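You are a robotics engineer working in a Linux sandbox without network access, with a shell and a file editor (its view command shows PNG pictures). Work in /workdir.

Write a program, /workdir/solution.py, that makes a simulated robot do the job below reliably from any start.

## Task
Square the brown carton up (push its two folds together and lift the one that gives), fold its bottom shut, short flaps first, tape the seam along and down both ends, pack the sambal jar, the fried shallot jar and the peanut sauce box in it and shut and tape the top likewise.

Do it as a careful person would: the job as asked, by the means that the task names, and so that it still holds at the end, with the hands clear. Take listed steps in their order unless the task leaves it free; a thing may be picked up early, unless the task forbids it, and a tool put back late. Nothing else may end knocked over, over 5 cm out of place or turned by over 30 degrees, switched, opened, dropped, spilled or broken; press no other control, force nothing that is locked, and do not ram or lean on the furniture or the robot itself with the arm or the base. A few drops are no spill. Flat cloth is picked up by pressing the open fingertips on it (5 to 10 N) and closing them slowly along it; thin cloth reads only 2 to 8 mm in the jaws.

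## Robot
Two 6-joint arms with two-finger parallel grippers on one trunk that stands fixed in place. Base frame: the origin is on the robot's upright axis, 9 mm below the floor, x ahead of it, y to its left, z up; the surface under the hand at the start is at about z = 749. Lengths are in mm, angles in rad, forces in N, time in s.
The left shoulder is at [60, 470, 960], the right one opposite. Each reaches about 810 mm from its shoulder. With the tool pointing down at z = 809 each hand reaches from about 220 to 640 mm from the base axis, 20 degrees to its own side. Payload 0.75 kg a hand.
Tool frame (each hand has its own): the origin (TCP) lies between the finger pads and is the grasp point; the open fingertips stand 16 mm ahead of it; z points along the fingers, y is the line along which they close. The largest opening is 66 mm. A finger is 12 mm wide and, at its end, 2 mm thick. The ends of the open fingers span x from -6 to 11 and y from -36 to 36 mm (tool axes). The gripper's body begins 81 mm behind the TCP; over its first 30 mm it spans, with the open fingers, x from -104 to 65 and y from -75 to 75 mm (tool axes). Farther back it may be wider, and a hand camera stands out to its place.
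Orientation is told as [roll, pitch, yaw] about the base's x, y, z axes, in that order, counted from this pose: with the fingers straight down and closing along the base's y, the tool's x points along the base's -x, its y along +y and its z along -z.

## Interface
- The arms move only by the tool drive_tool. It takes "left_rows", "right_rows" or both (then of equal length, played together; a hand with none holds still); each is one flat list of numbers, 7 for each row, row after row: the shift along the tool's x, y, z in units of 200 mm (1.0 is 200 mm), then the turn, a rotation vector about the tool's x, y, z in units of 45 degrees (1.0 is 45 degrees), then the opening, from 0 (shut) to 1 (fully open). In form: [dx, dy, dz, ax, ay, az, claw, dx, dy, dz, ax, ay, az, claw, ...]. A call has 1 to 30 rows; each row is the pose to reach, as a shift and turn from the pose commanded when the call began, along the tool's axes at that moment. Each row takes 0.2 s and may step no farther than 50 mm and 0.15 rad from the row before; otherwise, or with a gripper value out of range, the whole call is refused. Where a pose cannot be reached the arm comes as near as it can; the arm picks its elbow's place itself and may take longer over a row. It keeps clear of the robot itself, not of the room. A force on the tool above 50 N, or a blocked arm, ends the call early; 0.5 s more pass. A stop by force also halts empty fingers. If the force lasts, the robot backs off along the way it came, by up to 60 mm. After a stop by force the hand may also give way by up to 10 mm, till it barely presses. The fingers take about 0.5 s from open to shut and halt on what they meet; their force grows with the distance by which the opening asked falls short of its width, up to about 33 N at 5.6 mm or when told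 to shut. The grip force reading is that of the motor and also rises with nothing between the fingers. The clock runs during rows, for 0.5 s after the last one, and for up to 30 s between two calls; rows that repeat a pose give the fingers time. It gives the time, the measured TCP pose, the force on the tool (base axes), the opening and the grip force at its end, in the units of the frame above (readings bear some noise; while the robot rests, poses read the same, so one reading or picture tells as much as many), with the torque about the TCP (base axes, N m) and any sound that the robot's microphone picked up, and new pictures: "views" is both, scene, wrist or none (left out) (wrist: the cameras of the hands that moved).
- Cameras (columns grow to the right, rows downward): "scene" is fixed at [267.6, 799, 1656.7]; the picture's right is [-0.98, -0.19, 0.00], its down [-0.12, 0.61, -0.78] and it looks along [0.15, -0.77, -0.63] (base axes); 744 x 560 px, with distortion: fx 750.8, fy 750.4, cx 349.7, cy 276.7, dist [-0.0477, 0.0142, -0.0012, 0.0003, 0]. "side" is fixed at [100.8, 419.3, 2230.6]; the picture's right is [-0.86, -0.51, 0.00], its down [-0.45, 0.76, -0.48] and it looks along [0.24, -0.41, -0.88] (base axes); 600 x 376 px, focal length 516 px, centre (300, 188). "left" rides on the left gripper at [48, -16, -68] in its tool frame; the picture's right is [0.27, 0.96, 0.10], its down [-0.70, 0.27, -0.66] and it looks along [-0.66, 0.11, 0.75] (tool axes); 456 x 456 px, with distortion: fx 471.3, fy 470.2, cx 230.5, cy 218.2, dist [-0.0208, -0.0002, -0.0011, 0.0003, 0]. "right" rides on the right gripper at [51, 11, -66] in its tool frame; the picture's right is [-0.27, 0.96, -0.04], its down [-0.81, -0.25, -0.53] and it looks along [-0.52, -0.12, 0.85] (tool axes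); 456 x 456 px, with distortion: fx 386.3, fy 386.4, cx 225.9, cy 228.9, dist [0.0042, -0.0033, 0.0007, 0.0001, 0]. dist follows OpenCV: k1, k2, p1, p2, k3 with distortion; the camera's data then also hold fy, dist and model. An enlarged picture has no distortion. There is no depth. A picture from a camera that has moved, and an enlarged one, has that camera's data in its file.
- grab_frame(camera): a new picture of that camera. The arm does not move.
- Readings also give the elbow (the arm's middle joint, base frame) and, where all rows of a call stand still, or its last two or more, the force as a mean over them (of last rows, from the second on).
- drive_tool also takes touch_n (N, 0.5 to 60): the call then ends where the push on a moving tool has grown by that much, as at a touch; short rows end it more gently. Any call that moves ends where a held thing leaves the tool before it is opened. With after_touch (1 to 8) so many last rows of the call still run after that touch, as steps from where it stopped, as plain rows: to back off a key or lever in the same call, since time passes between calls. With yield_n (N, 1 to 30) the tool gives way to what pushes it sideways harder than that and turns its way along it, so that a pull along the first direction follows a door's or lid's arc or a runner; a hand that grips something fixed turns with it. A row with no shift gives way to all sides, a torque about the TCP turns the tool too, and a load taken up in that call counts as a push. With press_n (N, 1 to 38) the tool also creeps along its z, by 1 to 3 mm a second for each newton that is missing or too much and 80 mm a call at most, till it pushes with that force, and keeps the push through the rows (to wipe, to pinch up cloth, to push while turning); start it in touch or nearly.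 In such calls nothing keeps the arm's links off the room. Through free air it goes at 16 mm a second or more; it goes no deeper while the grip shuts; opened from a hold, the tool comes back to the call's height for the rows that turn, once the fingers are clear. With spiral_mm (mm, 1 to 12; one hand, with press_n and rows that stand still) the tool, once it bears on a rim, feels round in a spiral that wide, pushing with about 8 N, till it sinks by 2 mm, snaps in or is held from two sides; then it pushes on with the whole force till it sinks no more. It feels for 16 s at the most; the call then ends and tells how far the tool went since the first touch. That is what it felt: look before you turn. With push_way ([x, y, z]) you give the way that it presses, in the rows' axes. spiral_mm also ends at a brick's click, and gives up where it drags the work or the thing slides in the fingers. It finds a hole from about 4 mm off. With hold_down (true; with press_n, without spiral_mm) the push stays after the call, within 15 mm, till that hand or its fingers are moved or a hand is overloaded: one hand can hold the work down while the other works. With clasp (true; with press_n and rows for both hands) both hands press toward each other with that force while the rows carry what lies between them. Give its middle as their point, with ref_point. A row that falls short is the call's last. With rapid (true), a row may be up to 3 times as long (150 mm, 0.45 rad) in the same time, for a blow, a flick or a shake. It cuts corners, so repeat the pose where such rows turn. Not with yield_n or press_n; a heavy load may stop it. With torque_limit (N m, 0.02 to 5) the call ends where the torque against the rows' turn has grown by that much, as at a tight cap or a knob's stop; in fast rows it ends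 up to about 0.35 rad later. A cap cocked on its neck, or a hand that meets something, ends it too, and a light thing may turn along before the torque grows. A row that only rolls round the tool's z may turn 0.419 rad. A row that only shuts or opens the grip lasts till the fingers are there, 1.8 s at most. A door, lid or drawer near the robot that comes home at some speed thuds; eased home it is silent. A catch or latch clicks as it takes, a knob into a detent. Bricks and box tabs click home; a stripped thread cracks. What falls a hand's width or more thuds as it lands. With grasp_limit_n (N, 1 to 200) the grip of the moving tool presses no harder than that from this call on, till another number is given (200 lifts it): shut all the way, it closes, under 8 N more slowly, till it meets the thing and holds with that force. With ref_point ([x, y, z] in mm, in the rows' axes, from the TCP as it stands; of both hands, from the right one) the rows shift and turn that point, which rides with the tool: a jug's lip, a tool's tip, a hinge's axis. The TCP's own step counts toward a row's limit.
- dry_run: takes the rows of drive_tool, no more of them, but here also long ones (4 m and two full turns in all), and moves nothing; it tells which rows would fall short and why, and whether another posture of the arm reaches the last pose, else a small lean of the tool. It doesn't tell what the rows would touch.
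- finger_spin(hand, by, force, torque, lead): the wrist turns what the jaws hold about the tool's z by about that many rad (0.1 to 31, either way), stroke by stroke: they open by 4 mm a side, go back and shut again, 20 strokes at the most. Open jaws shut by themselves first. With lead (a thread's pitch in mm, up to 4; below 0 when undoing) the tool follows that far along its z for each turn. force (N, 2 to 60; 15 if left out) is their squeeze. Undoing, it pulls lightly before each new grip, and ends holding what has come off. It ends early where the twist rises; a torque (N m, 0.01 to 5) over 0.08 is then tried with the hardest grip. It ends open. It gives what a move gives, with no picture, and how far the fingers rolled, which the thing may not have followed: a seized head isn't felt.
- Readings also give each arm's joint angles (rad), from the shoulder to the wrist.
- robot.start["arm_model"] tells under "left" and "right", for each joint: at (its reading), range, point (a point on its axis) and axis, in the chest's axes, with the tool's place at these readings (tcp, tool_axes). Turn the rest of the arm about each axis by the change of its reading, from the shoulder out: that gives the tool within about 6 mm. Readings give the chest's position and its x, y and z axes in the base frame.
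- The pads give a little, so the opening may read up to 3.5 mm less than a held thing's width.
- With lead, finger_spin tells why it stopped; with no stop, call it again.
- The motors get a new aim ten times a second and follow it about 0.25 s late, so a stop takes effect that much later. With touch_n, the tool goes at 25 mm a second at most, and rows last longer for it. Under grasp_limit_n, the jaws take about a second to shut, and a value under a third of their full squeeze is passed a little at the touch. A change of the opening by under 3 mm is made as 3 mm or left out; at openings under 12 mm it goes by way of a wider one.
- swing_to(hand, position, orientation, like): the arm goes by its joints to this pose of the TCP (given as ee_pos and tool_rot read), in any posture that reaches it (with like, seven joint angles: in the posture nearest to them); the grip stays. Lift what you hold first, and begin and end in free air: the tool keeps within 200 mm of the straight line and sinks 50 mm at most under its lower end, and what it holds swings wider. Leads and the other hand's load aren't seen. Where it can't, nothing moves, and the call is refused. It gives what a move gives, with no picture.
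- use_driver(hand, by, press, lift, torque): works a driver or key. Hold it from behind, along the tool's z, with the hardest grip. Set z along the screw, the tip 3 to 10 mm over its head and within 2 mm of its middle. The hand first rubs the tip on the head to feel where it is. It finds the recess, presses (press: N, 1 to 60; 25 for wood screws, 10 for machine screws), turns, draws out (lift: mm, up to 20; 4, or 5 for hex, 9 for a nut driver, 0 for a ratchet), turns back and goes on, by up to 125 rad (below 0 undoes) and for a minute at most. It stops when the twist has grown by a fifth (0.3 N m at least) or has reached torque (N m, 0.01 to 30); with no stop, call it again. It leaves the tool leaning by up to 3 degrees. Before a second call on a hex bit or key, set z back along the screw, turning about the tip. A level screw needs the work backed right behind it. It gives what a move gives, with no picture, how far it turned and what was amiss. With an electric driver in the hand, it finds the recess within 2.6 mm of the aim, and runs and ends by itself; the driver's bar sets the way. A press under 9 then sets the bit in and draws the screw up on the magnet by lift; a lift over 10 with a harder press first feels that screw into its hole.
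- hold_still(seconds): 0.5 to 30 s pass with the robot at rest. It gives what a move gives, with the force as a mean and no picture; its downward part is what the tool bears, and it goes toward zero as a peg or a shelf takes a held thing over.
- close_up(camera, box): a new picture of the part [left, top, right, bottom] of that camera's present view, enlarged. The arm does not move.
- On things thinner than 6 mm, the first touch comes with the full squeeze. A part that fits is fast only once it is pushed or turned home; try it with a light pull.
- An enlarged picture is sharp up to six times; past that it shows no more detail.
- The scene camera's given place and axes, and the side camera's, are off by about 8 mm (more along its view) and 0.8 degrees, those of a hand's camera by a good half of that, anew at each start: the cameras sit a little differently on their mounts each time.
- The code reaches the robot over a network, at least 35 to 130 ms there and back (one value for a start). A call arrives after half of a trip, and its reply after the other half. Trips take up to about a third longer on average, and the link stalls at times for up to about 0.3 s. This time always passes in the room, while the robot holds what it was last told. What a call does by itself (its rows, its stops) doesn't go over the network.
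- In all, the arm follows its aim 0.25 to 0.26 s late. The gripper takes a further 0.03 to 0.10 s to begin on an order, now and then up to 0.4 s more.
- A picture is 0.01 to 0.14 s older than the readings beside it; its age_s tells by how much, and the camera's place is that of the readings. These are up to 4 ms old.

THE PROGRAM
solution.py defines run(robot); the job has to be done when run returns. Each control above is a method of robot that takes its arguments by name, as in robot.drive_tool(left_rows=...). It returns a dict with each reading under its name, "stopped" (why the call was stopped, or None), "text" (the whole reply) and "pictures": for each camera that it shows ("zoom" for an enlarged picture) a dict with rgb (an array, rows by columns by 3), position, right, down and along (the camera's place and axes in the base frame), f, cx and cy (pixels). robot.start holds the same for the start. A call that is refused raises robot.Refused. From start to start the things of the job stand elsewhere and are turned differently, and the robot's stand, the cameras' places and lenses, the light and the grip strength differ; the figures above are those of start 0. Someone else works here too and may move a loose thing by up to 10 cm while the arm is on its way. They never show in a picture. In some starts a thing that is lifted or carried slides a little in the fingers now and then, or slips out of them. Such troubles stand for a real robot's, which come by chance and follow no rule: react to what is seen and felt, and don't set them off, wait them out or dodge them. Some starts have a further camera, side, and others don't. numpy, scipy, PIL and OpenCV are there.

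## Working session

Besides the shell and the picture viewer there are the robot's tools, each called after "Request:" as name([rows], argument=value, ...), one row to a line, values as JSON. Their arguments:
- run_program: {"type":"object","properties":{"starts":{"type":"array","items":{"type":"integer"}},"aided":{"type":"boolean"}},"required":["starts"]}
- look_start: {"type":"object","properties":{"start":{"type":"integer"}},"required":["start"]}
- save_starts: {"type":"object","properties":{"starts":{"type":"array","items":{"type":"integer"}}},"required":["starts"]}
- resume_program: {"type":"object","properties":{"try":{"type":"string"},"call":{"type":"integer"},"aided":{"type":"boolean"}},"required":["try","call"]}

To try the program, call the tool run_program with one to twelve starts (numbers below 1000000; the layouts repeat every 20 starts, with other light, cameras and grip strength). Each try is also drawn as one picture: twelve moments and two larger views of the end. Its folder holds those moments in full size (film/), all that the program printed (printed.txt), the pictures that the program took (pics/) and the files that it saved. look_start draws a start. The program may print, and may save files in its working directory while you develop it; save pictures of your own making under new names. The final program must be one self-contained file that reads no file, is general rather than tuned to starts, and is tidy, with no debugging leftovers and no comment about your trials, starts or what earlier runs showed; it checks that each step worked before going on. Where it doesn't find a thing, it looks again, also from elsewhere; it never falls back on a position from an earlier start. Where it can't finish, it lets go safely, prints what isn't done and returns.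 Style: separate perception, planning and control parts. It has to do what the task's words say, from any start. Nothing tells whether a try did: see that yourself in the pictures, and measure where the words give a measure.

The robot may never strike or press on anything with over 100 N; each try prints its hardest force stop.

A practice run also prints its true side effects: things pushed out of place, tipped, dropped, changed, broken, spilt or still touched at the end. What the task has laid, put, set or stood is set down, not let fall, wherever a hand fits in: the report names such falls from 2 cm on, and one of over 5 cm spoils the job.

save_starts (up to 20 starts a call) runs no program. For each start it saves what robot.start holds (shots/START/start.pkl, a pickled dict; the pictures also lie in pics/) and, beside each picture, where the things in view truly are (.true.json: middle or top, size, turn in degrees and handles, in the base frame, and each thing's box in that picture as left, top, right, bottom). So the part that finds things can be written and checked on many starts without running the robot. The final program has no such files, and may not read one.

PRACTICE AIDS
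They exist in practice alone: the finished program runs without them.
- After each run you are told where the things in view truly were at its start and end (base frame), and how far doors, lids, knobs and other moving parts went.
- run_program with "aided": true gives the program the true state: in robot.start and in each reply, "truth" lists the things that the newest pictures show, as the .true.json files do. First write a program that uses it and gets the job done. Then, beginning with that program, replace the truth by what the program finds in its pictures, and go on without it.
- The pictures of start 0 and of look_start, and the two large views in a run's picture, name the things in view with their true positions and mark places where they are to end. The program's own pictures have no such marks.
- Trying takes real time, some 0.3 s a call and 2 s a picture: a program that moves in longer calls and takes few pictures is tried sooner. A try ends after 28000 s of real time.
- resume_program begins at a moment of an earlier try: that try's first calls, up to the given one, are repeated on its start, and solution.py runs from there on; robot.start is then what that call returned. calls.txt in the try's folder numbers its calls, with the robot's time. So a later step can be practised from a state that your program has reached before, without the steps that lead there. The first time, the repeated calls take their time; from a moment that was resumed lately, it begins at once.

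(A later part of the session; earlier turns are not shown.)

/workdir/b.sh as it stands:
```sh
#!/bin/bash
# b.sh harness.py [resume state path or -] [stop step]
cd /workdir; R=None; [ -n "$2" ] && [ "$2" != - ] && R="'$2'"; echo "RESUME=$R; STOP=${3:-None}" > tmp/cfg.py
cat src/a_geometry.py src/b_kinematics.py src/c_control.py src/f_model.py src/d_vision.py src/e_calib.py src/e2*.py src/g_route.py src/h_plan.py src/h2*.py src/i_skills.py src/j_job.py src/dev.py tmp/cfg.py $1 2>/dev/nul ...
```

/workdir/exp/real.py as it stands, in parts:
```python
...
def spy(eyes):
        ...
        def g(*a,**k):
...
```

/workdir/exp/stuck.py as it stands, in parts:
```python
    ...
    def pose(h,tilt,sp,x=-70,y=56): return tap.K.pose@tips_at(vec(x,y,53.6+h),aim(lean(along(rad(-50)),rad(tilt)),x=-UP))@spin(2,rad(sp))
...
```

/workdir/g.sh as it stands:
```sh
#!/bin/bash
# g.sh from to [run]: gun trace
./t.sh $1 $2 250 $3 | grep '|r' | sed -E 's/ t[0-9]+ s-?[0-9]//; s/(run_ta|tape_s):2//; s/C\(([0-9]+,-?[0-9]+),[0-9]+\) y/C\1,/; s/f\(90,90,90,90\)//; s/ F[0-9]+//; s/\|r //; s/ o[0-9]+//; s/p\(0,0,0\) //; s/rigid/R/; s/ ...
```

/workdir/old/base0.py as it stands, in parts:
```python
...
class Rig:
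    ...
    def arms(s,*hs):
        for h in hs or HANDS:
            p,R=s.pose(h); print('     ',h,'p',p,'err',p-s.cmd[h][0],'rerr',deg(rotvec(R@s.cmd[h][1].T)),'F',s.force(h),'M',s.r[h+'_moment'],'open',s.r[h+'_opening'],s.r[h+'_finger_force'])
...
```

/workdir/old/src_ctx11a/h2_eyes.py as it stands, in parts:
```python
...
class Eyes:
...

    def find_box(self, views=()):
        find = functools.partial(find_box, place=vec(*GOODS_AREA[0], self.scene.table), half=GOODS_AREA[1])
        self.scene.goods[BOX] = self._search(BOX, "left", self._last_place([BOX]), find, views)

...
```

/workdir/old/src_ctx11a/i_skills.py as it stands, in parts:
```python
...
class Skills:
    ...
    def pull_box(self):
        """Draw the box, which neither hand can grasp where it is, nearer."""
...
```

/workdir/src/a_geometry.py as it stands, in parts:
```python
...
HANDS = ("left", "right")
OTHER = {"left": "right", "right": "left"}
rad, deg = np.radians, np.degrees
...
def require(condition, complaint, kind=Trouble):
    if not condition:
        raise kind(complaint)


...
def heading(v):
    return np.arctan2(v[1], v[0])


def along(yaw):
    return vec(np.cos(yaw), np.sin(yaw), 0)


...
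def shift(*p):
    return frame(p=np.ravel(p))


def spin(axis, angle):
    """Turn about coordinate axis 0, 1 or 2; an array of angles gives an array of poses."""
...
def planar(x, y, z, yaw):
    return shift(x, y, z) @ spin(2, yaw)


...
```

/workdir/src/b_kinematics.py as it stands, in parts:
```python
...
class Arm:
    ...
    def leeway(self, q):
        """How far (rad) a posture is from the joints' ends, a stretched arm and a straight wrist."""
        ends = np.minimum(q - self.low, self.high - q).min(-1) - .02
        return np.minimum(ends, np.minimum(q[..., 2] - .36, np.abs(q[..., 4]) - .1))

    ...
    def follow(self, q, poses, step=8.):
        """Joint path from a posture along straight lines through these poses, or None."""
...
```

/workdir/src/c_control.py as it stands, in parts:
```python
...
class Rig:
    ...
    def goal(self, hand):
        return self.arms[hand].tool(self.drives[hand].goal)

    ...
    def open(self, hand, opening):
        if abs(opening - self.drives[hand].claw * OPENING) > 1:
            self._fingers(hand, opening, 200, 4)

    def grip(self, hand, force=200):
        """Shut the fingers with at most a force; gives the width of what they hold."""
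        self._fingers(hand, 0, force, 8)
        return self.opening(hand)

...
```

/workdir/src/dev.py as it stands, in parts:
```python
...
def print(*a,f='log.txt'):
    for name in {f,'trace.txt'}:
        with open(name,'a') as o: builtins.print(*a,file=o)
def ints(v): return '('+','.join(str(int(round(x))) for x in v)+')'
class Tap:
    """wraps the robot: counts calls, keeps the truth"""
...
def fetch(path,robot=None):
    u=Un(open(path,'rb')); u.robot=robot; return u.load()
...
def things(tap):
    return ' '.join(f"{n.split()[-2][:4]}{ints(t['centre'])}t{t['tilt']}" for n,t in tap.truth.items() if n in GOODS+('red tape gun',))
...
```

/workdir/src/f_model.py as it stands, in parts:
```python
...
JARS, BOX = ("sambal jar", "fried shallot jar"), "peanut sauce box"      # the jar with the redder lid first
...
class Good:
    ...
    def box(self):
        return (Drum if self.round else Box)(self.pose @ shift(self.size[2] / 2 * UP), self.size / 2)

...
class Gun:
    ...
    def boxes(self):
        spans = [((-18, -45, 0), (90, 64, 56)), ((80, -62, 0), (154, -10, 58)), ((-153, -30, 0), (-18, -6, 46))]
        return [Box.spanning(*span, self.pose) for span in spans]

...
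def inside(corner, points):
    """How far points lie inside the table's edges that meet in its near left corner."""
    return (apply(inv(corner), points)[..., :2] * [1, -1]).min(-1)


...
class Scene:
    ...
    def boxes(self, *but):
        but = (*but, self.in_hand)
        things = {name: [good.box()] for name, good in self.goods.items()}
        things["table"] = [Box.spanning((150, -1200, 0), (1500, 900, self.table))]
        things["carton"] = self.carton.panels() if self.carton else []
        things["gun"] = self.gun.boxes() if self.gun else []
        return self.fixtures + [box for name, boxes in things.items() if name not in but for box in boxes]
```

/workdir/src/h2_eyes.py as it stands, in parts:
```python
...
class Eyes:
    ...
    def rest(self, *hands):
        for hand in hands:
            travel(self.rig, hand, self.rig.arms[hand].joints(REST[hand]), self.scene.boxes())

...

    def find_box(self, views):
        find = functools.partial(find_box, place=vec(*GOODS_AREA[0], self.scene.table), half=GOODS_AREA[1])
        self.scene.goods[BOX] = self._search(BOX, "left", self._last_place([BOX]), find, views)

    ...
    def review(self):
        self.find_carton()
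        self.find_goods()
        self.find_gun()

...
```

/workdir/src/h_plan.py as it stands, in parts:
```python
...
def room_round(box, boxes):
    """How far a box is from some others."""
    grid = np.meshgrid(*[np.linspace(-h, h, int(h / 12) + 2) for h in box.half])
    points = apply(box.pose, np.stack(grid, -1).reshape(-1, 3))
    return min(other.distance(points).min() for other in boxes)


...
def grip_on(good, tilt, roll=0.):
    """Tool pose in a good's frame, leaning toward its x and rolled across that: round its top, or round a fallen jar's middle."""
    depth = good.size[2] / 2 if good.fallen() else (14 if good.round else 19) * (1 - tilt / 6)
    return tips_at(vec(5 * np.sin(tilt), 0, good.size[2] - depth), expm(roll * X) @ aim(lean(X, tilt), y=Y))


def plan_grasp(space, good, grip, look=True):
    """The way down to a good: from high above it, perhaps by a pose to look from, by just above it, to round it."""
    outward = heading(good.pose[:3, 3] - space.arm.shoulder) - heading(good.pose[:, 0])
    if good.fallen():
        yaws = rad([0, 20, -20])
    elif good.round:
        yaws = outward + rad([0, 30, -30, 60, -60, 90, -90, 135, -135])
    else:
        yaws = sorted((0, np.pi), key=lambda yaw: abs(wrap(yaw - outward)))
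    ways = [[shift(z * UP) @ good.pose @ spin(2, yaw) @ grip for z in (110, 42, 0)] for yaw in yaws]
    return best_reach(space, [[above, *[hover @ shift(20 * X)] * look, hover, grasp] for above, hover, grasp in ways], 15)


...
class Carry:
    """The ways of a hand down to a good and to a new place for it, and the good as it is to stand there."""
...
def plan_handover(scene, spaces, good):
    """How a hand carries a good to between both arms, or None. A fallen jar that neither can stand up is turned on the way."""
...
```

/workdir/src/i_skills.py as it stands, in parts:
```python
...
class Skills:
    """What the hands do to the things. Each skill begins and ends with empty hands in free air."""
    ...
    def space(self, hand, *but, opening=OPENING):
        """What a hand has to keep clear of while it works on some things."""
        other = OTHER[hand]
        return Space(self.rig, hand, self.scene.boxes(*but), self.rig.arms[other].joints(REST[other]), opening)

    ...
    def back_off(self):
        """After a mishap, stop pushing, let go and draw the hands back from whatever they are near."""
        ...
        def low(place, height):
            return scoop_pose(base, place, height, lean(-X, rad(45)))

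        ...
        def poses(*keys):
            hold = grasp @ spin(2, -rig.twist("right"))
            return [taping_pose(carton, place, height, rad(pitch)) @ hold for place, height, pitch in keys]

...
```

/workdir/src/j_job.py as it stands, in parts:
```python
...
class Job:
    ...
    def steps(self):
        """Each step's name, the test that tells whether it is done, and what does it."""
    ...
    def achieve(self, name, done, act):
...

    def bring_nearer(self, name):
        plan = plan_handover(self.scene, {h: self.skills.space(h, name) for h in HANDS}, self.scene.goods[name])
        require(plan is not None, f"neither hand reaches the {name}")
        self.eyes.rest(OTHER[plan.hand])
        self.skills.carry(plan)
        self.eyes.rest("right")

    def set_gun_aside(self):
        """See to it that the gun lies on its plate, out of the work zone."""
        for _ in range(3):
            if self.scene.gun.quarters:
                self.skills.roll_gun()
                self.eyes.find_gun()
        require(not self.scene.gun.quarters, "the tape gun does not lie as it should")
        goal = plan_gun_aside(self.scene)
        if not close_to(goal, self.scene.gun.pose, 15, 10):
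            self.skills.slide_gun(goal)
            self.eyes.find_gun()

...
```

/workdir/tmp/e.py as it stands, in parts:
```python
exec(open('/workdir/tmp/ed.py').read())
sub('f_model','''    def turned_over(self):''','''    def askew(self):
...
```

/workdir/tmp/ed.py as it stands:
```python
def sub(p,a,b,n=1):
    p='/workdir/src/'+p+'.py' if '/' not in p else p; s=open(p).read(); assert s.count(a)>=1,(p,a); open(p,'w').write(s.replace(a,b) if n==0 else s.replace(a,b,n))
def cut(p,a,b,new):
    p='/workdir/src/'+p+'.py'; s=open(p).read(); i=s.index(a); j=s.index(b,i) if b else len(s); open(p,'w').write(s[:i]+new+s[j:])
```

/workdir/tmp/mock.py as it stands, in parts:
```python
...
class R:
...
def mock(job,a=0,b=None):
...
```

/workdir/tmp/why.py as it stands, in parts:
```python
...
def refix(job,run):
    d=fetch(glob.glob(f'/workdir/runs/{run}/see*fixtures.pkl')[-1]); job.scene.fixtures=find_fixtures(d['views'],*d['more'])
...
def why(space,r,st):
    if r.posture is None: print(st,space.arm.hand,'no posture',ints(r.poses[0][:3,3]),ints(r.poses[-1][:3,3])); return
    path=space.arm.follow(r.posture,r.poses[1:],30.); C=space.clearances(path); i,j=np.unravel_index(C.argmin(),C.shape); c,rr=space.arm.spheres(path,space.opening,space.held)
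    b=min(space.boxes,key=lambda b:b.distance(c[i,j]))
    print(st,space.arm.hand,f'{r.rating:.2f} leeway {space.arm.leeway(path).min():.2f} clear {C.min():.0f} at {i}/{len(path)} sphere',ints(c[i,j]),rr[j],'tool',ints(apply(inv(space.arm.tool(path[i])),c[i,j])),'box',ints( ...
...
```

View /workdir/tmp/v.png

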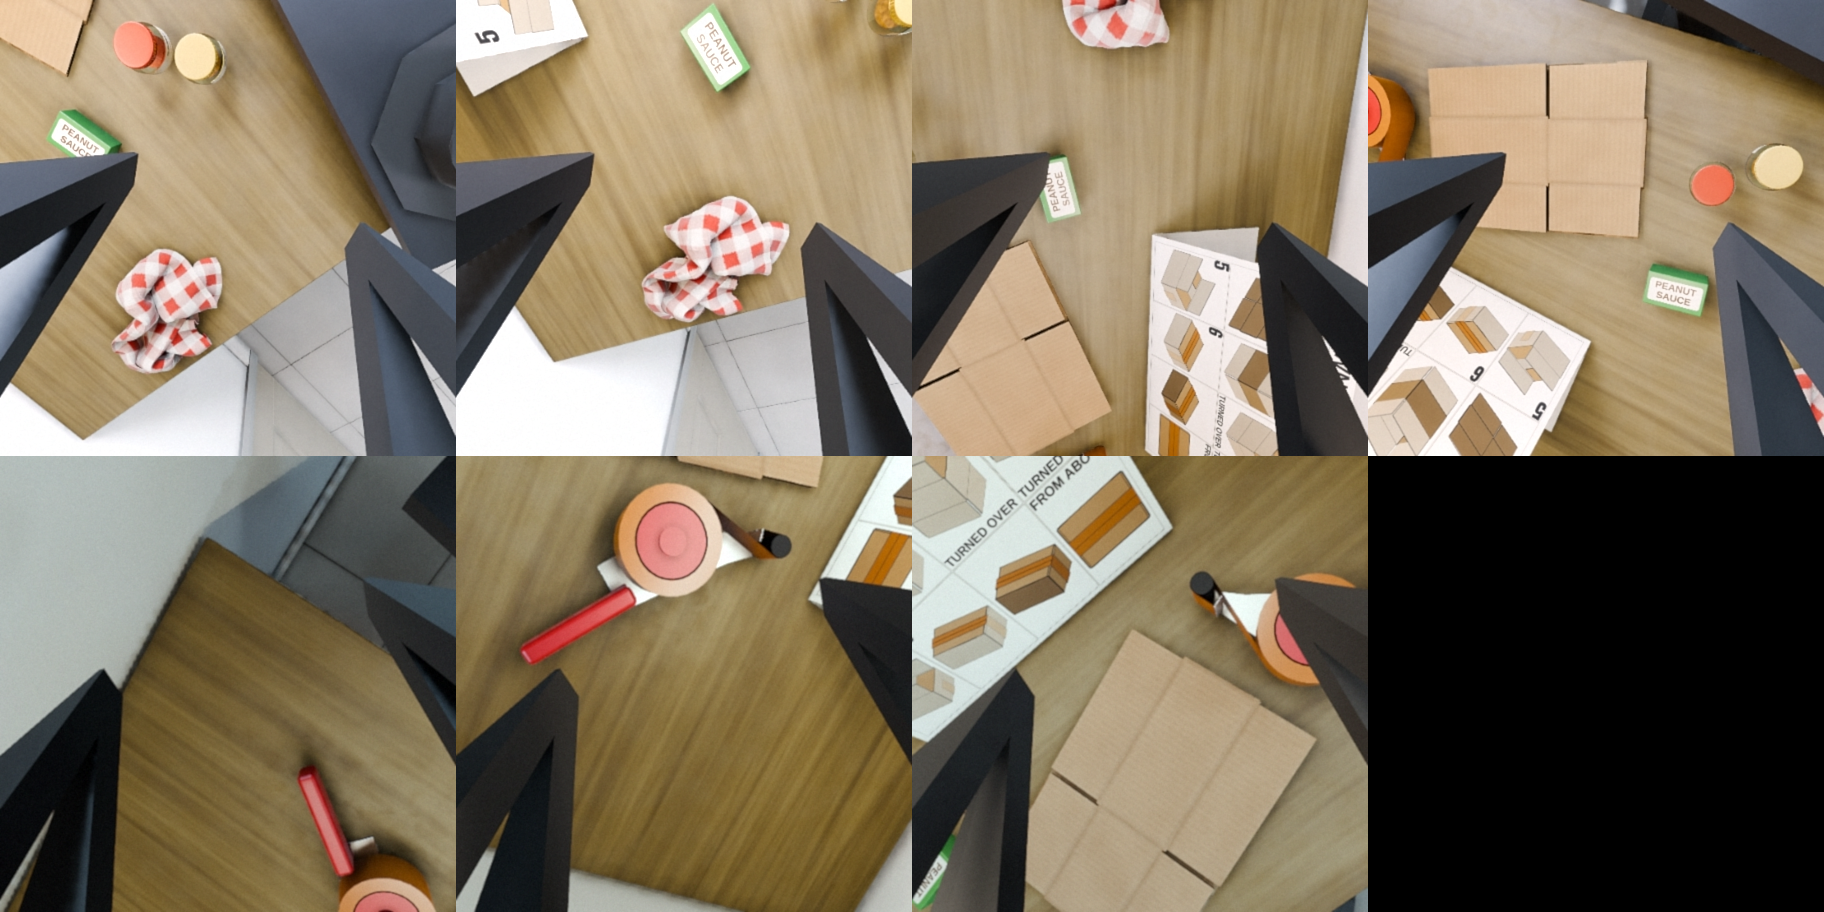

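```bash
cd /workdir; ./g.sh 681 692 071_start45; grep roller runs/071_start{45,21,54,30}/see.txt | cut -c10-100; cat > tmp/k3.py <<'E'
import sys; sys.argv=sys.argv[:1]
exec(open('/workdir/tmp/why.py').read())
job,i,n,T=fetch('/workdir/runs/071_start49/state61.pkl',R())
c0=Skills.carry
def c(s,plan):
    arm=s.rig.arms[plan.hand]; p=plan.pick; path=arm.follow(p.posture,p.poses[1:],30.)
    print(plan.hand,plan.there.name,round(p.rating,2),'tool z',p.poses[-1][:3,2].round(2),'y',p.poses[-1][:3,1].round(2))
    if 'box' in plan.there.name and plan.hand=='right':
        for q in path: print(q.round(2),arm.leeway(q).round(2))
        print(arm.low.round(2),arm.high.round(2))
    c0(s,plan)
Skills.carry=c
print(mock(job,1,2))
E
python3 tmp/k3.py; cat src/b_kinematics.py
```

```text
[681] 692 C414,-57,-64  e(1,0,-4) tw0 R(-96,-6,74) T(-95,-3,66) tw(-1,0) 
[682] 692 C414,-57,-64  e(0,-1,-4) tw0 R(-127,-8,40) T(-121,-6,34) tw(-1,0) 
[683] 692 C414,-57,-64  e(0,0,5) tw0 R(-130,-4,46) T(-123,-2,40) tw(-1,0) 
[684] 692 C414,-57,-64  e(0,-1,-1) tw0 R(-128,-5,42) T(-120,-2,37) tw(0,0) 
[685] 692 C414,-57,-64  e(2,-2,-3) tw0 R(-125,-5,41) T(-117,-3,36) tw(0,0) 
[686] 692 C414,-57,-64  e(1,0,-3) tw0 R(-128,-5,40) T(-121,-3,35) tw(-1,0) 
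[687] 693 C414,-57,-64  e(-3,3,1) tw0 R(-123,-6,43) T(-117,-3,36) tw(-1,0) 
[688] 693 C414,-57,-64  e(11,-4,0) p(2,-4,0) tw5 R(-110,0,44) T(-117,4,23) tw(-7,0) 
[689] 693 C414,-57,-64  e(11,-5,2) p(2,-4,0) tw12 R(-98,0,58) T(-117,2,21) tw(-13,0) 
[690] 693 C414,-57,-64  e(11,-5,-1) p(2,-5,0) tw18 R(-87,-1,71) T(-116,4,16) tw(-19,1) rip
[691] 695 C414,-57,-64  e(7,0,2) p(2,-5,0) tw21 R(-85,0,56) T(-115,7,-8) tw(-22,1) rip, snap, rip
[692] 698 C414,-57,-64  e(-2,3,3) p(2,-4,0) tw22 R(-78,-5,54) T(-117,1,-9) tw(-23,1) rip
start45/see.txt:  [321] roller [ 1.  0. -5.] (2,1,-8)
start45/see.txt:  [645] roller [ 2.  0. -3.] (1,1,-5)
start21/see.txt:  [315] roller [0. 0. 2.] (0,-3,1)
start21/see.txt:  [623] roller [0. 0. 2.] (0,-2,0)
start54/see.txt:  [391] roller [ 0.  0. -3.] (-1,0,-4)
start54/see.txt:  [722] roller [ 0.  0. -3.] (-3,-2,-3)
start30/see.txt:  [302] roller [0. 0. 0.] (-2,-4,0)
start30/see.txt:  [618] roller [-6.  0.  1.] (-1,-4,-1)
left fried shallot jar 0.95 tool z [ 0.2 -0.2 -0.9] y [0.7 0.7 0. ]
left sambal jar 0.96 tool z [ 0.4 -0.5 -0.8] y [0.8 0.6 0. ]
right peanut sauce box 0.27 tool z [ 0.7  0.2 -0.7] y [0.2 0.9 0.4]
[ 0.7  0.9  0.9 -0.6  0.7  1.4] 0.3
[ 0.7  0.9  1.  -0.6  0.7  1.5] 0.27
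[ 0.8  1.   1.  -0.7  0.6  1.5] 0.23
[ 0.8  1.   1.  -0.8  0.6  1.6] 0.19
[ 0.7  1.   0.9 -0.7  0.6  1.5] 0.19
[ 0.7  1.1  0.9 -0.7  0.6  1.6] 0.15
[ 0.7  1.1  0.9 -0.8  0.6  1.6] 0.11
[-3.  -1.8  0.  -3.  -1.8 -3. ] [3.  1.2 3.1 3.  2.2 3. ]
left peanut sauce box 1 tool z [-0.1 -0.3 -0.9] y [ 1.  -0.2  0. ]
ok

# ======================================================================================
# Kinematics
# ======================================================================================

TOOL_DOWN = np.diag([-1., 1., -1.])
FINGERTIP = 16.
OPENING = 66.


def tips_at(point, R):
    """Tool pose that puts the point between the fingertips at a place."""
    return frame(R, point - FINGERTIP * R[:, 2])


class Arm:
    """One arm's geometry: as its motors tell it, and as it truly is once calibrated."""

    UPPER = vec(60, 0, 300)
    FORE, HAND = 300., 200.
    # Expected size of each error: joint zeros, base shift and turn, camera mount shift and
    # turn, link lengths, link skews.
    ERROR_SCALE = np.r_[.04, .012, .012, .08, .04, .06, 3, 3, 3, .008, .008, .004,
                        4, 4, 4, .008, .008, .001, 1, 1, .003, .003, .005, .003]
    # Lag of each joint behind its command in degrees: friction, its growth for each N m of
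    # load, and the sag for each N m.
    FRICTION = rad([.28, .19, .44, .17, .14, .27])
    LOAD_FRICTION = rad([0, .072, 0, 0, 0, 0])
    SAG = rad([0, .155, .16, .61, .5, 3.])
    STIFFNESS = vec(56, 300, 260, 80, 60, 18)      # N m for each rad

    def __init__(self, hand, start):
        model = start["arm_model"][hand]
        self.hand = hand
        self.shoulder = vec(*start["chest position"]) + model["point"][1]
        self.sign = vec(-1, 1, 1, -1, 1, -1) if hand == "left" else np.ones(6)
        self.low, self.high = np.delete(model["range"], 2, 0).T
        self.camera_place = apply(inv(self.read_pose(start)), start["pictures"][hand]["position"])
        self.set_error(np.zeros(len(self.ERROR_SCALE)))
        self.ideal = self.fixed

    def set_error(self, e):
        self.error = e
        self.mount = nudge(e[12:18])
        self.fixed = [shift(self.shoulder) @ nudge(e[6:12]),
                      spin(0, e[20]),
                      shift(self.UPPER + e[18] * UP) @ spin(0, e[21]) @ spin(1, -np.pi / 2),
                      spin(2, e[22]) @ shift(self.FORE + e[19], 0, 0),
                      spin(2, e[23]),
                      shift(self.HAND, 0, 0) @ spin(1, np.pi / 2)]

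    def read_pose(self, reading):
        R = Rotation.from_euler("xyz", reading[self.hand + "_tool_rot"]).as_matrix()
        return frame(R @ TOOL_DOWN, reading[self.hand + "_ee_pos"])

    def read_joints(self, reading):
        return self.ideal_joints(self.read_pose(reading), np.delete(reading[self.hand + "_joint angles"], 2) * self.sign)

    def ideal_joints(self, read_pose, rough):
        """Joint readings refined by the pose reading, which bears less noise."""
        fine = self._joints(shift(-self.shoulder) @ read_pose, rough)
        return fine if fine is not None and np.abs(fine - rough).max() < .012 else rough

    def links(self, q, ideal=False):
        """Frames of the six links, the tool's last, for one set of joint readings or many."""
        q = np.asarray(q) + (0 if ideal else self.error[:6])
        T, frames = np.eye(4), []
        for i, (fixed, axis) in enumerate(zip(self.ideal if ideal else self.fixed, (2, 1, 1, 0, 1, 2))):
            T = T @ fixed @ spin(axis, q[..., i])
            frames.append(T)
        return frames

    def tool(self, q, ideal=False):
        return self.links(q, ideal)[-1]

    def _joints(self, T, near):
        wrist = T[:3, 3] - self.HAND * T[:3, 2]
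        out, upper = np.hypot(*wrist[:2]), norm(self.UPPER)
        cos = (wrist @ wrist - upper ** 2 - self.FORE ** 2) / (2 * upper * self.FORE)
        if abs(cos) > 1:
            return None
        bend, crank = np.arccos(cos), np.arctan2(self.UPPER[0], self.UPPER[2])
        slope = np.arctan2(out, wrist[2]) - np.arctan2(self.FORE * np.sin(bend), upper + self.FORE * cos)
        M = (spin(2, heading(wrist)) @ spin(1, slope + bend - np.pi / 2))[:3, :3].T @ T[:3, :3]
        q = vec(heading(wrist), slope - crank, bend + crank, np.arctan2(M[1, 2], -M[2, 2]),
                np.arccos(np.clip(M[0, 2], -1, 1)), np.arctan2(M[0, 1], -M[0, 0]))
        if near is None:
            return q
        return near + min(wrap(q - near), wrap(self.flipped(q) - near), key=lambda d: np.abs(d).sum())

    def joints(self, T, near=None):
        """Joint readings at which the tool truly has this pose, or None."""
        zero, wish, base = self.error[:6], T, inv(self.fixed[0])
        for _ in range(2):
            q = self._joints(base @ wish, None if near is None else near + zero)
            if q is None:
                return None
            near = q - zero
            wish = T @ inv(self.tool(near)) @ wish
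        return near if self.leeway(near) > 0 else None

    def postures(self, T):
        """The joint readings for a pose with the wrist bent either way, as far as they can be reached."""
        q = self._joints(inv(self.fixed[0]) @ T, None)
        if q is None:
            return []
        found = (self.joints(T, wrap(near - self.error[:6])) for near in (q, self.flipped(q)))
        return [q for q in found if q is not None]

    @staticmethod
    def flipped(q):
        return q * [1, 1, 1, 1, -1, 1] + [0, 0, 0, np.pi, 0, np.pi]

    def leeway(self, q):
        """How far (rad) a posture is from the joints' ends, a stretched arm and a straight wrist."""
        ends = np.minimum(q - self.low, self.high - q).min(-1) - .02
        return np.minimum(ends, np.minimum(q[..., 2] - .36, np.abs(q[..., 4]) - .1))

    def unfolded(self, q):
        """Whether the hand stays well away from its own arm's base and upper arm."""
        frames = self.links(q)
        hand = frames[5][..., :3, 3] - 60 * frames[5][..., :3, 2]
        column = [self.shoulder - 90 * UP, self.shoulder, (self.shoulder + frames[2][..., :3, 3]) / 2]
        return np.min([norm(hand - point) for point in column], 0) > 175

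    def follow(self, q, poses, step=8.):
        """Joint path from a posture along straight lines through these poses, or None."""
        path, here = [q], self.tool(q)
        for there in poses:
            distance, angle = gap(here, there)
            count = int(max(distance, angle * 150) / step) + 1
            for i in range(1, count + 1):
                q = self.joints(blend(here, there, i / count), path[-1])
                if q is None or np.abs(q - path[-1]).max() > .2 + step / 40:
                    return None
                path.append(q)
            here = there

    def levers(self, q, point):
        """How far (m) a point of the tool goes along the base's axes for each rad of each joint."""
        frames = self.links(q)
        place = apply(frames[5], point)
        return np.array([np.cross(T[:3, axis], place - T[:3, 3]) for T, axis in zip(frames, (2, 1, 1, 0, 1, 2))]) / 1000

    def weight_torque(self, q, load=(0., (0, 0, 0))):
        """Torque (N m) that the arm's weight and a load (kg, place on the tool) put on each joint."""
        frames = self.links(q)
        parts = [(1, .8, .65 * self.UPPER), (2, .8, (self.FORE / 2, 0, 0)), (5, .85, (0, 0, -110)), (5, *load)]
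        torque = np.zeros(6)
        for link, mass, place in parts:
            place = apply(frames[link], place)
            for i, axis in enumerate((2, 1, 1, 0, 1, 2)[:link + 1]):
                lever, pivot = place - frames[i][:3, 3], frames[i][:3, axis]
                torque[i] += 9.81e-3 * mass * (lever[0] * pivot[1] - lever[1] * pivot[0])
        return torque

    def parts(self, opening):
        """The arm's convex parts, each as its link and its spheres."""
        parts = [(1, beads((0, 0, 0, 55), (0, 0, 300, 40), 7)),
                 (2, beads((-30, 0, 0, 55), (50, 0, 0, 52), 3)),
                 (2, beads((80, 0, 0, 32), (300, 0, 0, 30), 9)),
                 (4, beads((25, 0, 5, 28), (60, 0, 12, 31), 3)),
                 (5, beads((-12, 0, -140, 30), (-12, 0, -115, 30), 2)),
                 (5, np.r_[beads((-50, 0, -125, 14), (-62, 0, -125, 14), 2),
                           *[beads((-78, y, -122, 19), (-98, y, -113, 18), 2) for y in (-11, 11)]]),
                 (5, np.r_[*[beads((x, -64, -86, 14), (x, 64, -86, 14), 11) for x in (-8, 8)]]),
                 (5, beads((22, 0, -88, 10), (*(self.camera_place + [3, 0, -11]), 15), 3))]
        for side in (-1, 1):
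            y = side * opening / 2
            parts.append((5, np.r_[*[np.r_[beads((4 * e, y + 1.5 * side, 14, 2), (13 * e, y + 14 * side, -36, 9), 9),
                                           beads((18 * e, y + 16 * side, -50, 10), (10 * e, y + 16 * side, -66, 10), 2)]
                                     for e in (-1, 1)]]))
        return parts

    def spheres(self, q, opening, held=None):
        """Centres (for each posture) and radii of spheres that cover the arm and what it holds."""
        frames = self.links(np.atleast_2d(q))
        parts = self.parts(opening) + ([] if held is None else [(5, held)])
        centres = [s[:, :3] @ frames[link][:, :3, :3].transpose(0, 2, 1) + frames[link][:, None, :3, 3]
                   for link, s in parts]
        return np.concatenate(centres, 1), np.concatenate([s[:, 3] for _, s in parts])
```

```bash
cd /workdir; grep -hE "^ +@|^Trying|FAILED" runs/067_start{13,32}/log.txt | cut -c1-110; grep -n "def pull_box" -A22 old/src_ctx11a/i_skills.py; grep -n "def plan_pull" -A22 old/src_ctx11a/h_plan.py; cat tmp/b5.py
```

```text
  @135 [('carry', 2289), ('begin', 2242), ('require', 28)] C(448,-126,820) y-114 t90 s88 f(0,0,0,0)
Trying to set the goods aside: the left hand cannot reach its work
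  @185 [('bring_nearer', 2720), ('pull_box', 2275), ('check_good', 2198)] C(448,-126,820) y-114 t90 s88 f(0,0,
Trying to set the goods aside: the peanut sauce box is not where it was
  @249 [('carry', 2289), ('begin', 2242), ('require', 28)] C(448,-126,820) y-115 t90 s88 f(0,0,0,0)
Trying to set the goods aside: the left hand cannot reach its work
59-269 set the goods aside FAILED Trouble('3 tries to set the goods aside failed') [('require', 28)] C(448,-12
  @102 [('carry', 2287), ('require', 28)] C(336,-326,812) y-97 t90 s88 f(0,0,0,0)
Trying to set the goods aside: the fried shallot jar cannot be set down where it should
  @180 [('carry', 2287), ('require', 28)] C(336,-326,812) y-97 t90 s88 f(0,0,0,0)
Trying to set the goods aside: the fried shallot jar cannot be set down where it should
  @246 [('carry', 2287), ('require', 28)] C(336,-326,812) y-97 t90 s88 f(0,0,0,0)
Trying to set the goods aside: the fried shallot jar cannot be set down where it should
61-267 set the goods aside FAILED Trouble('3 tries to set the goods aside failed') [('require', 28)] C(336,-32
45:    def pull_box(self):
46-        """Draw the box, which neither hand can grasp where it is, nearer."""
47-        rig, scene = self.rig, self.scene
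48-        hand, reach, there = plan_pull(scene, {h: self.space(h, BOX) for h in HANDS}, scene.goods[BOX])
49-        self.eyes.rest(OTHER[hand])
50-        self.begin(hand, reach, OPENING)
51-        rig.settle(hand)
52-        self.eyes.check_good(BOX, hand)
53-        rig.move({hand: reach.poses[1]}, 40, opening=24)
54-        rig.press({hand: -7 * UP})
55-        rig.move({hand: reach.poses[2]}, 50)
56-        rig.relax(hand)
57-        scene.goods[BOX] = there
58-        rig.move_by(hand, 60 * UP)
59-
60-    def carry(self, plan):
61-        """Take a good by one reach and set it down by another; where that fails, set it back."""
62-        rig, scene, name = self.rig, self.scene, plan.there.name
63-        hand, pick, put = plan.hand, plan.pick, plan.put
64-        require(put.rating > 0, f"the {name} cannot be set down where it should")
65-        planned = scene.goods[name].pose
66-        self.begin(hand, pick, OPENING)
67-        rig.move({hand: pick.poses[1]}, settle=True)
171:def plan_pull(scene, spaces, good):
172-    """A hand, its reach and the outcome for drawing a far box nearer under the fingertips; lengthwise, so that it does not tip."""
173-    plans, top = [], apply(good.pose, good.size[2] * UP)
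174-    for step in (along(angle) for angle in rad(np.arange(105, 256, 15))):
175-        places = [replace(good, pose=shift(distance * step) @ good.pose) for distance in (35, 70, 110)]
176-        room = min(room_round(place.box(), scene.boxes("table", good.name)) for place in places)
177-        for (hand, space), tilt in itertools.product(spaces.items(), rad([35, 48, 60])):
178-            R = aim(lean(top - space.arm.shoulder, tilt), x=-UP)
179-            touch = tips_at(top - 6 * R[:, 0], R)
180-            reach = best_reach(space, [[shift(50 * UP) @ touch, touch, shift(110 * step) @ touch]], 15)
181-            worth = min(reach.rating, .4, room / 30) * (abs(step @ good.pose[:3, 0]) - step[0])
182-            plans.append((worth, hand, reach, places[-1]))
183-    return max(plans, key=lambda plan: plan[0])[1:]
184-
185-
186-def plan_packing(space, carton, good):
187-    """How the left hand carries a good into the carton.
188-
189-    The box stands across the middle and a jar at each end; to reach the right end, the hand
190-    leans. Its wide parts stay over the side whose flap is bent open.
191-    """
192-    slot, inner = SLOTS[good.name], Carton.HALF[0] - Carton.BOARD / 2
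193-    place = (slot * (inner - max(good.size[0] / 2, 28) - 5), -18) if slot else (0, -12)
import sys; A=sys.argv[1:]; sys.argv=sys.argv[:1]; exec(open('/workdir/tmp/why.py').read())
rs=np.random.default_rng(1); _c=Skills.carry; L=[]
def carry(s,p):
    if p.there.name==name: L.append(f"{p.hand[0]}{p.rating:.1f}{'L' if p.there.fallen() else ''}")
    _c(s,p)
Skills.carry=carry; name=BOX if A[0]=='box' else JARS[1]
for k in range(14):
    r=['067_start13/state59','067_start27/state61','067_start6/state59','067_start15/state59'][k%4]
    j,i,n,T=fetch(f'/workdir/runs/{r}.pkl',R()); sc=j.scene; g=sc.goods[name]
    while True:
        x,y,a=rs.uniform((500,-60,0),(630,250,360)) if name==BOX else rs.uniform((300,-60,0),(600,400,360))
        h=replace(g,pose=planar(x,y,sc.table,rad(a))); h=h if name==BOX else h.toppled()
        if room_round(h.box(),sc.boxes('table',name))>20 and inside(sc.corner,h.pose[:3,3])>40: break
    sc.goods[name]=h; L.clear(); t0=time.time(); m=mock(j,1,2); print(r[9:11],ints((x,y,a)),L,m[:75],round(time.time()-t0),flush=True)
```

```bash
cd /workdir; cat > tmp/e1.py <<'E'
exec(open('/workdir/tmp/ed.py').read())
s=open('/workdir/old/src_ctx11a/i_skills.py').read(); pb=s[s.index('    def pull_box'):s.index('    def carry')]
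sub('i_skills','    def carry',pb+'    def carry')
s=open('/workdir/old/src_ctx11a/h_plan.py').read(); pb=s[s.index('def plan_pull'):s.index('def plan_packing')]
sub('h_plan','def plan_packing',pb+'def plan_packing')
sub('h_plan','for z in (110, 42, 0)]','for z in (110, 42 + 40 * abs(grip[2, 1]), 0)]')
cut('j_job','    def bring_nearer','    def set_gun_aside','''    def bring_nearer(self, name):
        plan = plan_handover(self.scene, {h: self.skills.space(h, name) for h in HANDS}, self.scene.goods[name])
        if plan:
            self.eyes.rest(OTHER[plan.hand])
            self.skills.carry(plan)
        else:
            require(name == BOX, f"neither hand reaches the {name}")
            self.skills.pull_box()
            self.eyes.find_box()
        self.eyes.rest("right")

''')
sub('h2_eyes','def find_box(self, views):','def find_box(self, views=()):')
sub('j_job','''            for _ in range(2):
                if plan.rating < .12:''','''            for _ in range(3):
                if plan.rating < .12:''')
E
python3 tmp/e1.py; ./b.sh exp/real.py; cat > tmp/b6.py <<'E'
import sys; A=sys.argv[1:]; sys.argv=sys.argv[:1]; exec(open('/workdir/tmp/why.py').read())
rs=np.random.default_rng(int(A[1])); _c=Skills.carry; _pb=Skills.pull_box; L=[]
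def carry(s,p):
    if p.there.name==name: L.append(f"{p.hand[0]}{p.rating:.1f}{'~' if abs(p.pick.poses[-1][2,1])>.1 else ''}")
    _c(s,p)
Skills.carry=carry; Skills.pull_box=lambda s:(L.append('pull'),_pb(s)); S=open('/workdir/tmp/states.txt').read().split()
for k in range(int(A[2])):
    r=S[[9,4,8,0,13,9,18,1][k%8] if A[0]=='box' else rs.integers(20)]; name=BOX if A[0]=='box' else JARS[k%2]
    j,i,n,T=fetch(f'/workdir/runs/{r}',R()); refix(j,r.split('/')[0]); sc=j.scene; g=sc.goods[name]
    while True:
        h=replace(g,pose=shift(rs.uniform(40,100)*along(rs.uniform(-1.6,1.6)*(1 if A[0]=='box' else 2)))@g.pose@spin(2,rs.normal()*.5))
        if room_round(h.box(),sc.boxes('table',name))>15 and inside(sc.corner,h.pose[:3,3])>40: break
    sc.goods[name]=h; L.clear(); t0=time.time(); m=mock(j,1,2); print(r[9:11],ints((*h.pose[:2,3],deg(heading(h.pose[:,0])))),*L,m[:75],round(time.time()-t0),flush=True)
E
export OMP_NUM_THREADS=1 OPENBLAS_NUM_THREADS=1; python3 tmp/b6.py box 1 12 > tmp/o1.txt & python3 tmp/b6.py box 2 12 > tmp/o2.txt; wait; cat tmp/o1.txt tmp/o2.txt
```

```text
29 (634,9,179) pull l0.4~ ok 5
4/ (661,-30,161) pull l0.6 ok 9
28 (636,-80,70) r0.2 l0.7 ok 6
20 (601,41,143) l0.7 ok 5
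13 (631,115,47) l0.3~ ok 9
29 (663,-97,170) r0.3~ l0.9 ok 5
18 (564,73,33) l0.6~ ok 9
1/ (618,162,95) l0.4~ ok 11
29 (651,-111,176) r0.4~ l0.9 ok 5
4/ (624,43,137) l0.4 ok 8
28 (568,20,78) l0.4~ ok 5
20 (644,2,132) pull l0.6 ok 7
29 (669,-94,158) pull l0.2~ ok 5
4/ (624,39,-179) l0.3~ ok 8
28 (558,-105,67) r0.8 l0.7 ok 5
20 (650,27,118) l0.2~ ok 6
13 (639,124,80) pull l0.3~ ok 10
29 (647,6,-178) pull l0.6 ok 6
18 (519,134,63) l0.7 ok 9
1/ (570,20,57) r0.4 l0.8 ok 11
29 (642,-12,-159) pull l0.4~ ok 5
4/ (662,65,156) l0.3 ok 8
28 (618,-34,27) r0.4 l0.7 ok 6
20 (593,74,178) l0.6 ok 6
```

```bash
cd /workdir; sed -n '1,/^def run/p' exp/real.py | head -n -1 > exp/rolled.py; cat >> exp/rolled.py <<'E'
def run(robot):
    tap=Tap(robot); job=Job(tap); tap.rig=job.rig; spy(job.eyes); sc,sk,rig=job.scene,job.skills,job.rig
    g0=rig.grip
    def grip(hand,force=200):
        lag=rig.lag(hand); w=g0(hand,force); print(f'  [{tap.n}] grip {hand} roll {rig.goal(hand)[2,1]:.2f} lag',ints(lag),round(w)); return w
    rig.grip=grip
    for s in job.steps()[:2]: job.achieve(*s)
    rs=np.random.default_rng(tap.n)
    for k in range(5):
        g=sc.goods[BOX]; found=None
        for _ in range(400):
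            hand=HANDS[rs.integers(2)]; there=replace(g,pose=planar(*rs.uniform((500,-80),(630,120)),sc.table,rs.uniform(0,np.pi)))
            if room_round(there.box(),sc.boxes('table',BOX))<25: continue
            G=grip_on(g,rad(rs.choice([20,40,55])),rad(rs.choice([22,-22]))); sp=sk.space(hand,BOX)
            pick=plan_grasp(sp,g,G)
            if pick.rating<.15: continue
            put=plan_grasp(sp,there,G,look=False)
            if put.rating>.15: found=Carry(hand,pick,put,there); break
        try:
            job.eyes.rest(OTHER[found.hand]); sk.carry(found); job.eyes.rest('right'); job.eyes.find_box(); print(things(tap).split()[2],ints(found.there.pose[:2,3]))
        except Trouble as e: print(tap.n,e); sk.back_off(); job.eyes.review()
    a=sc.goods[BOX].pose; sk.pull_box(); b=sc.goods[BOX].pose; job.eyes.find_box(); print('pull',[ints((*p[:2,3],deg(heading(p[:,0])))) for p in (a,b,sc.goods[BOX].pose)])
    job.achieve(*job.steps()[1])
E
./b.sh exp/rolled.py
```

```text
(no output)
```

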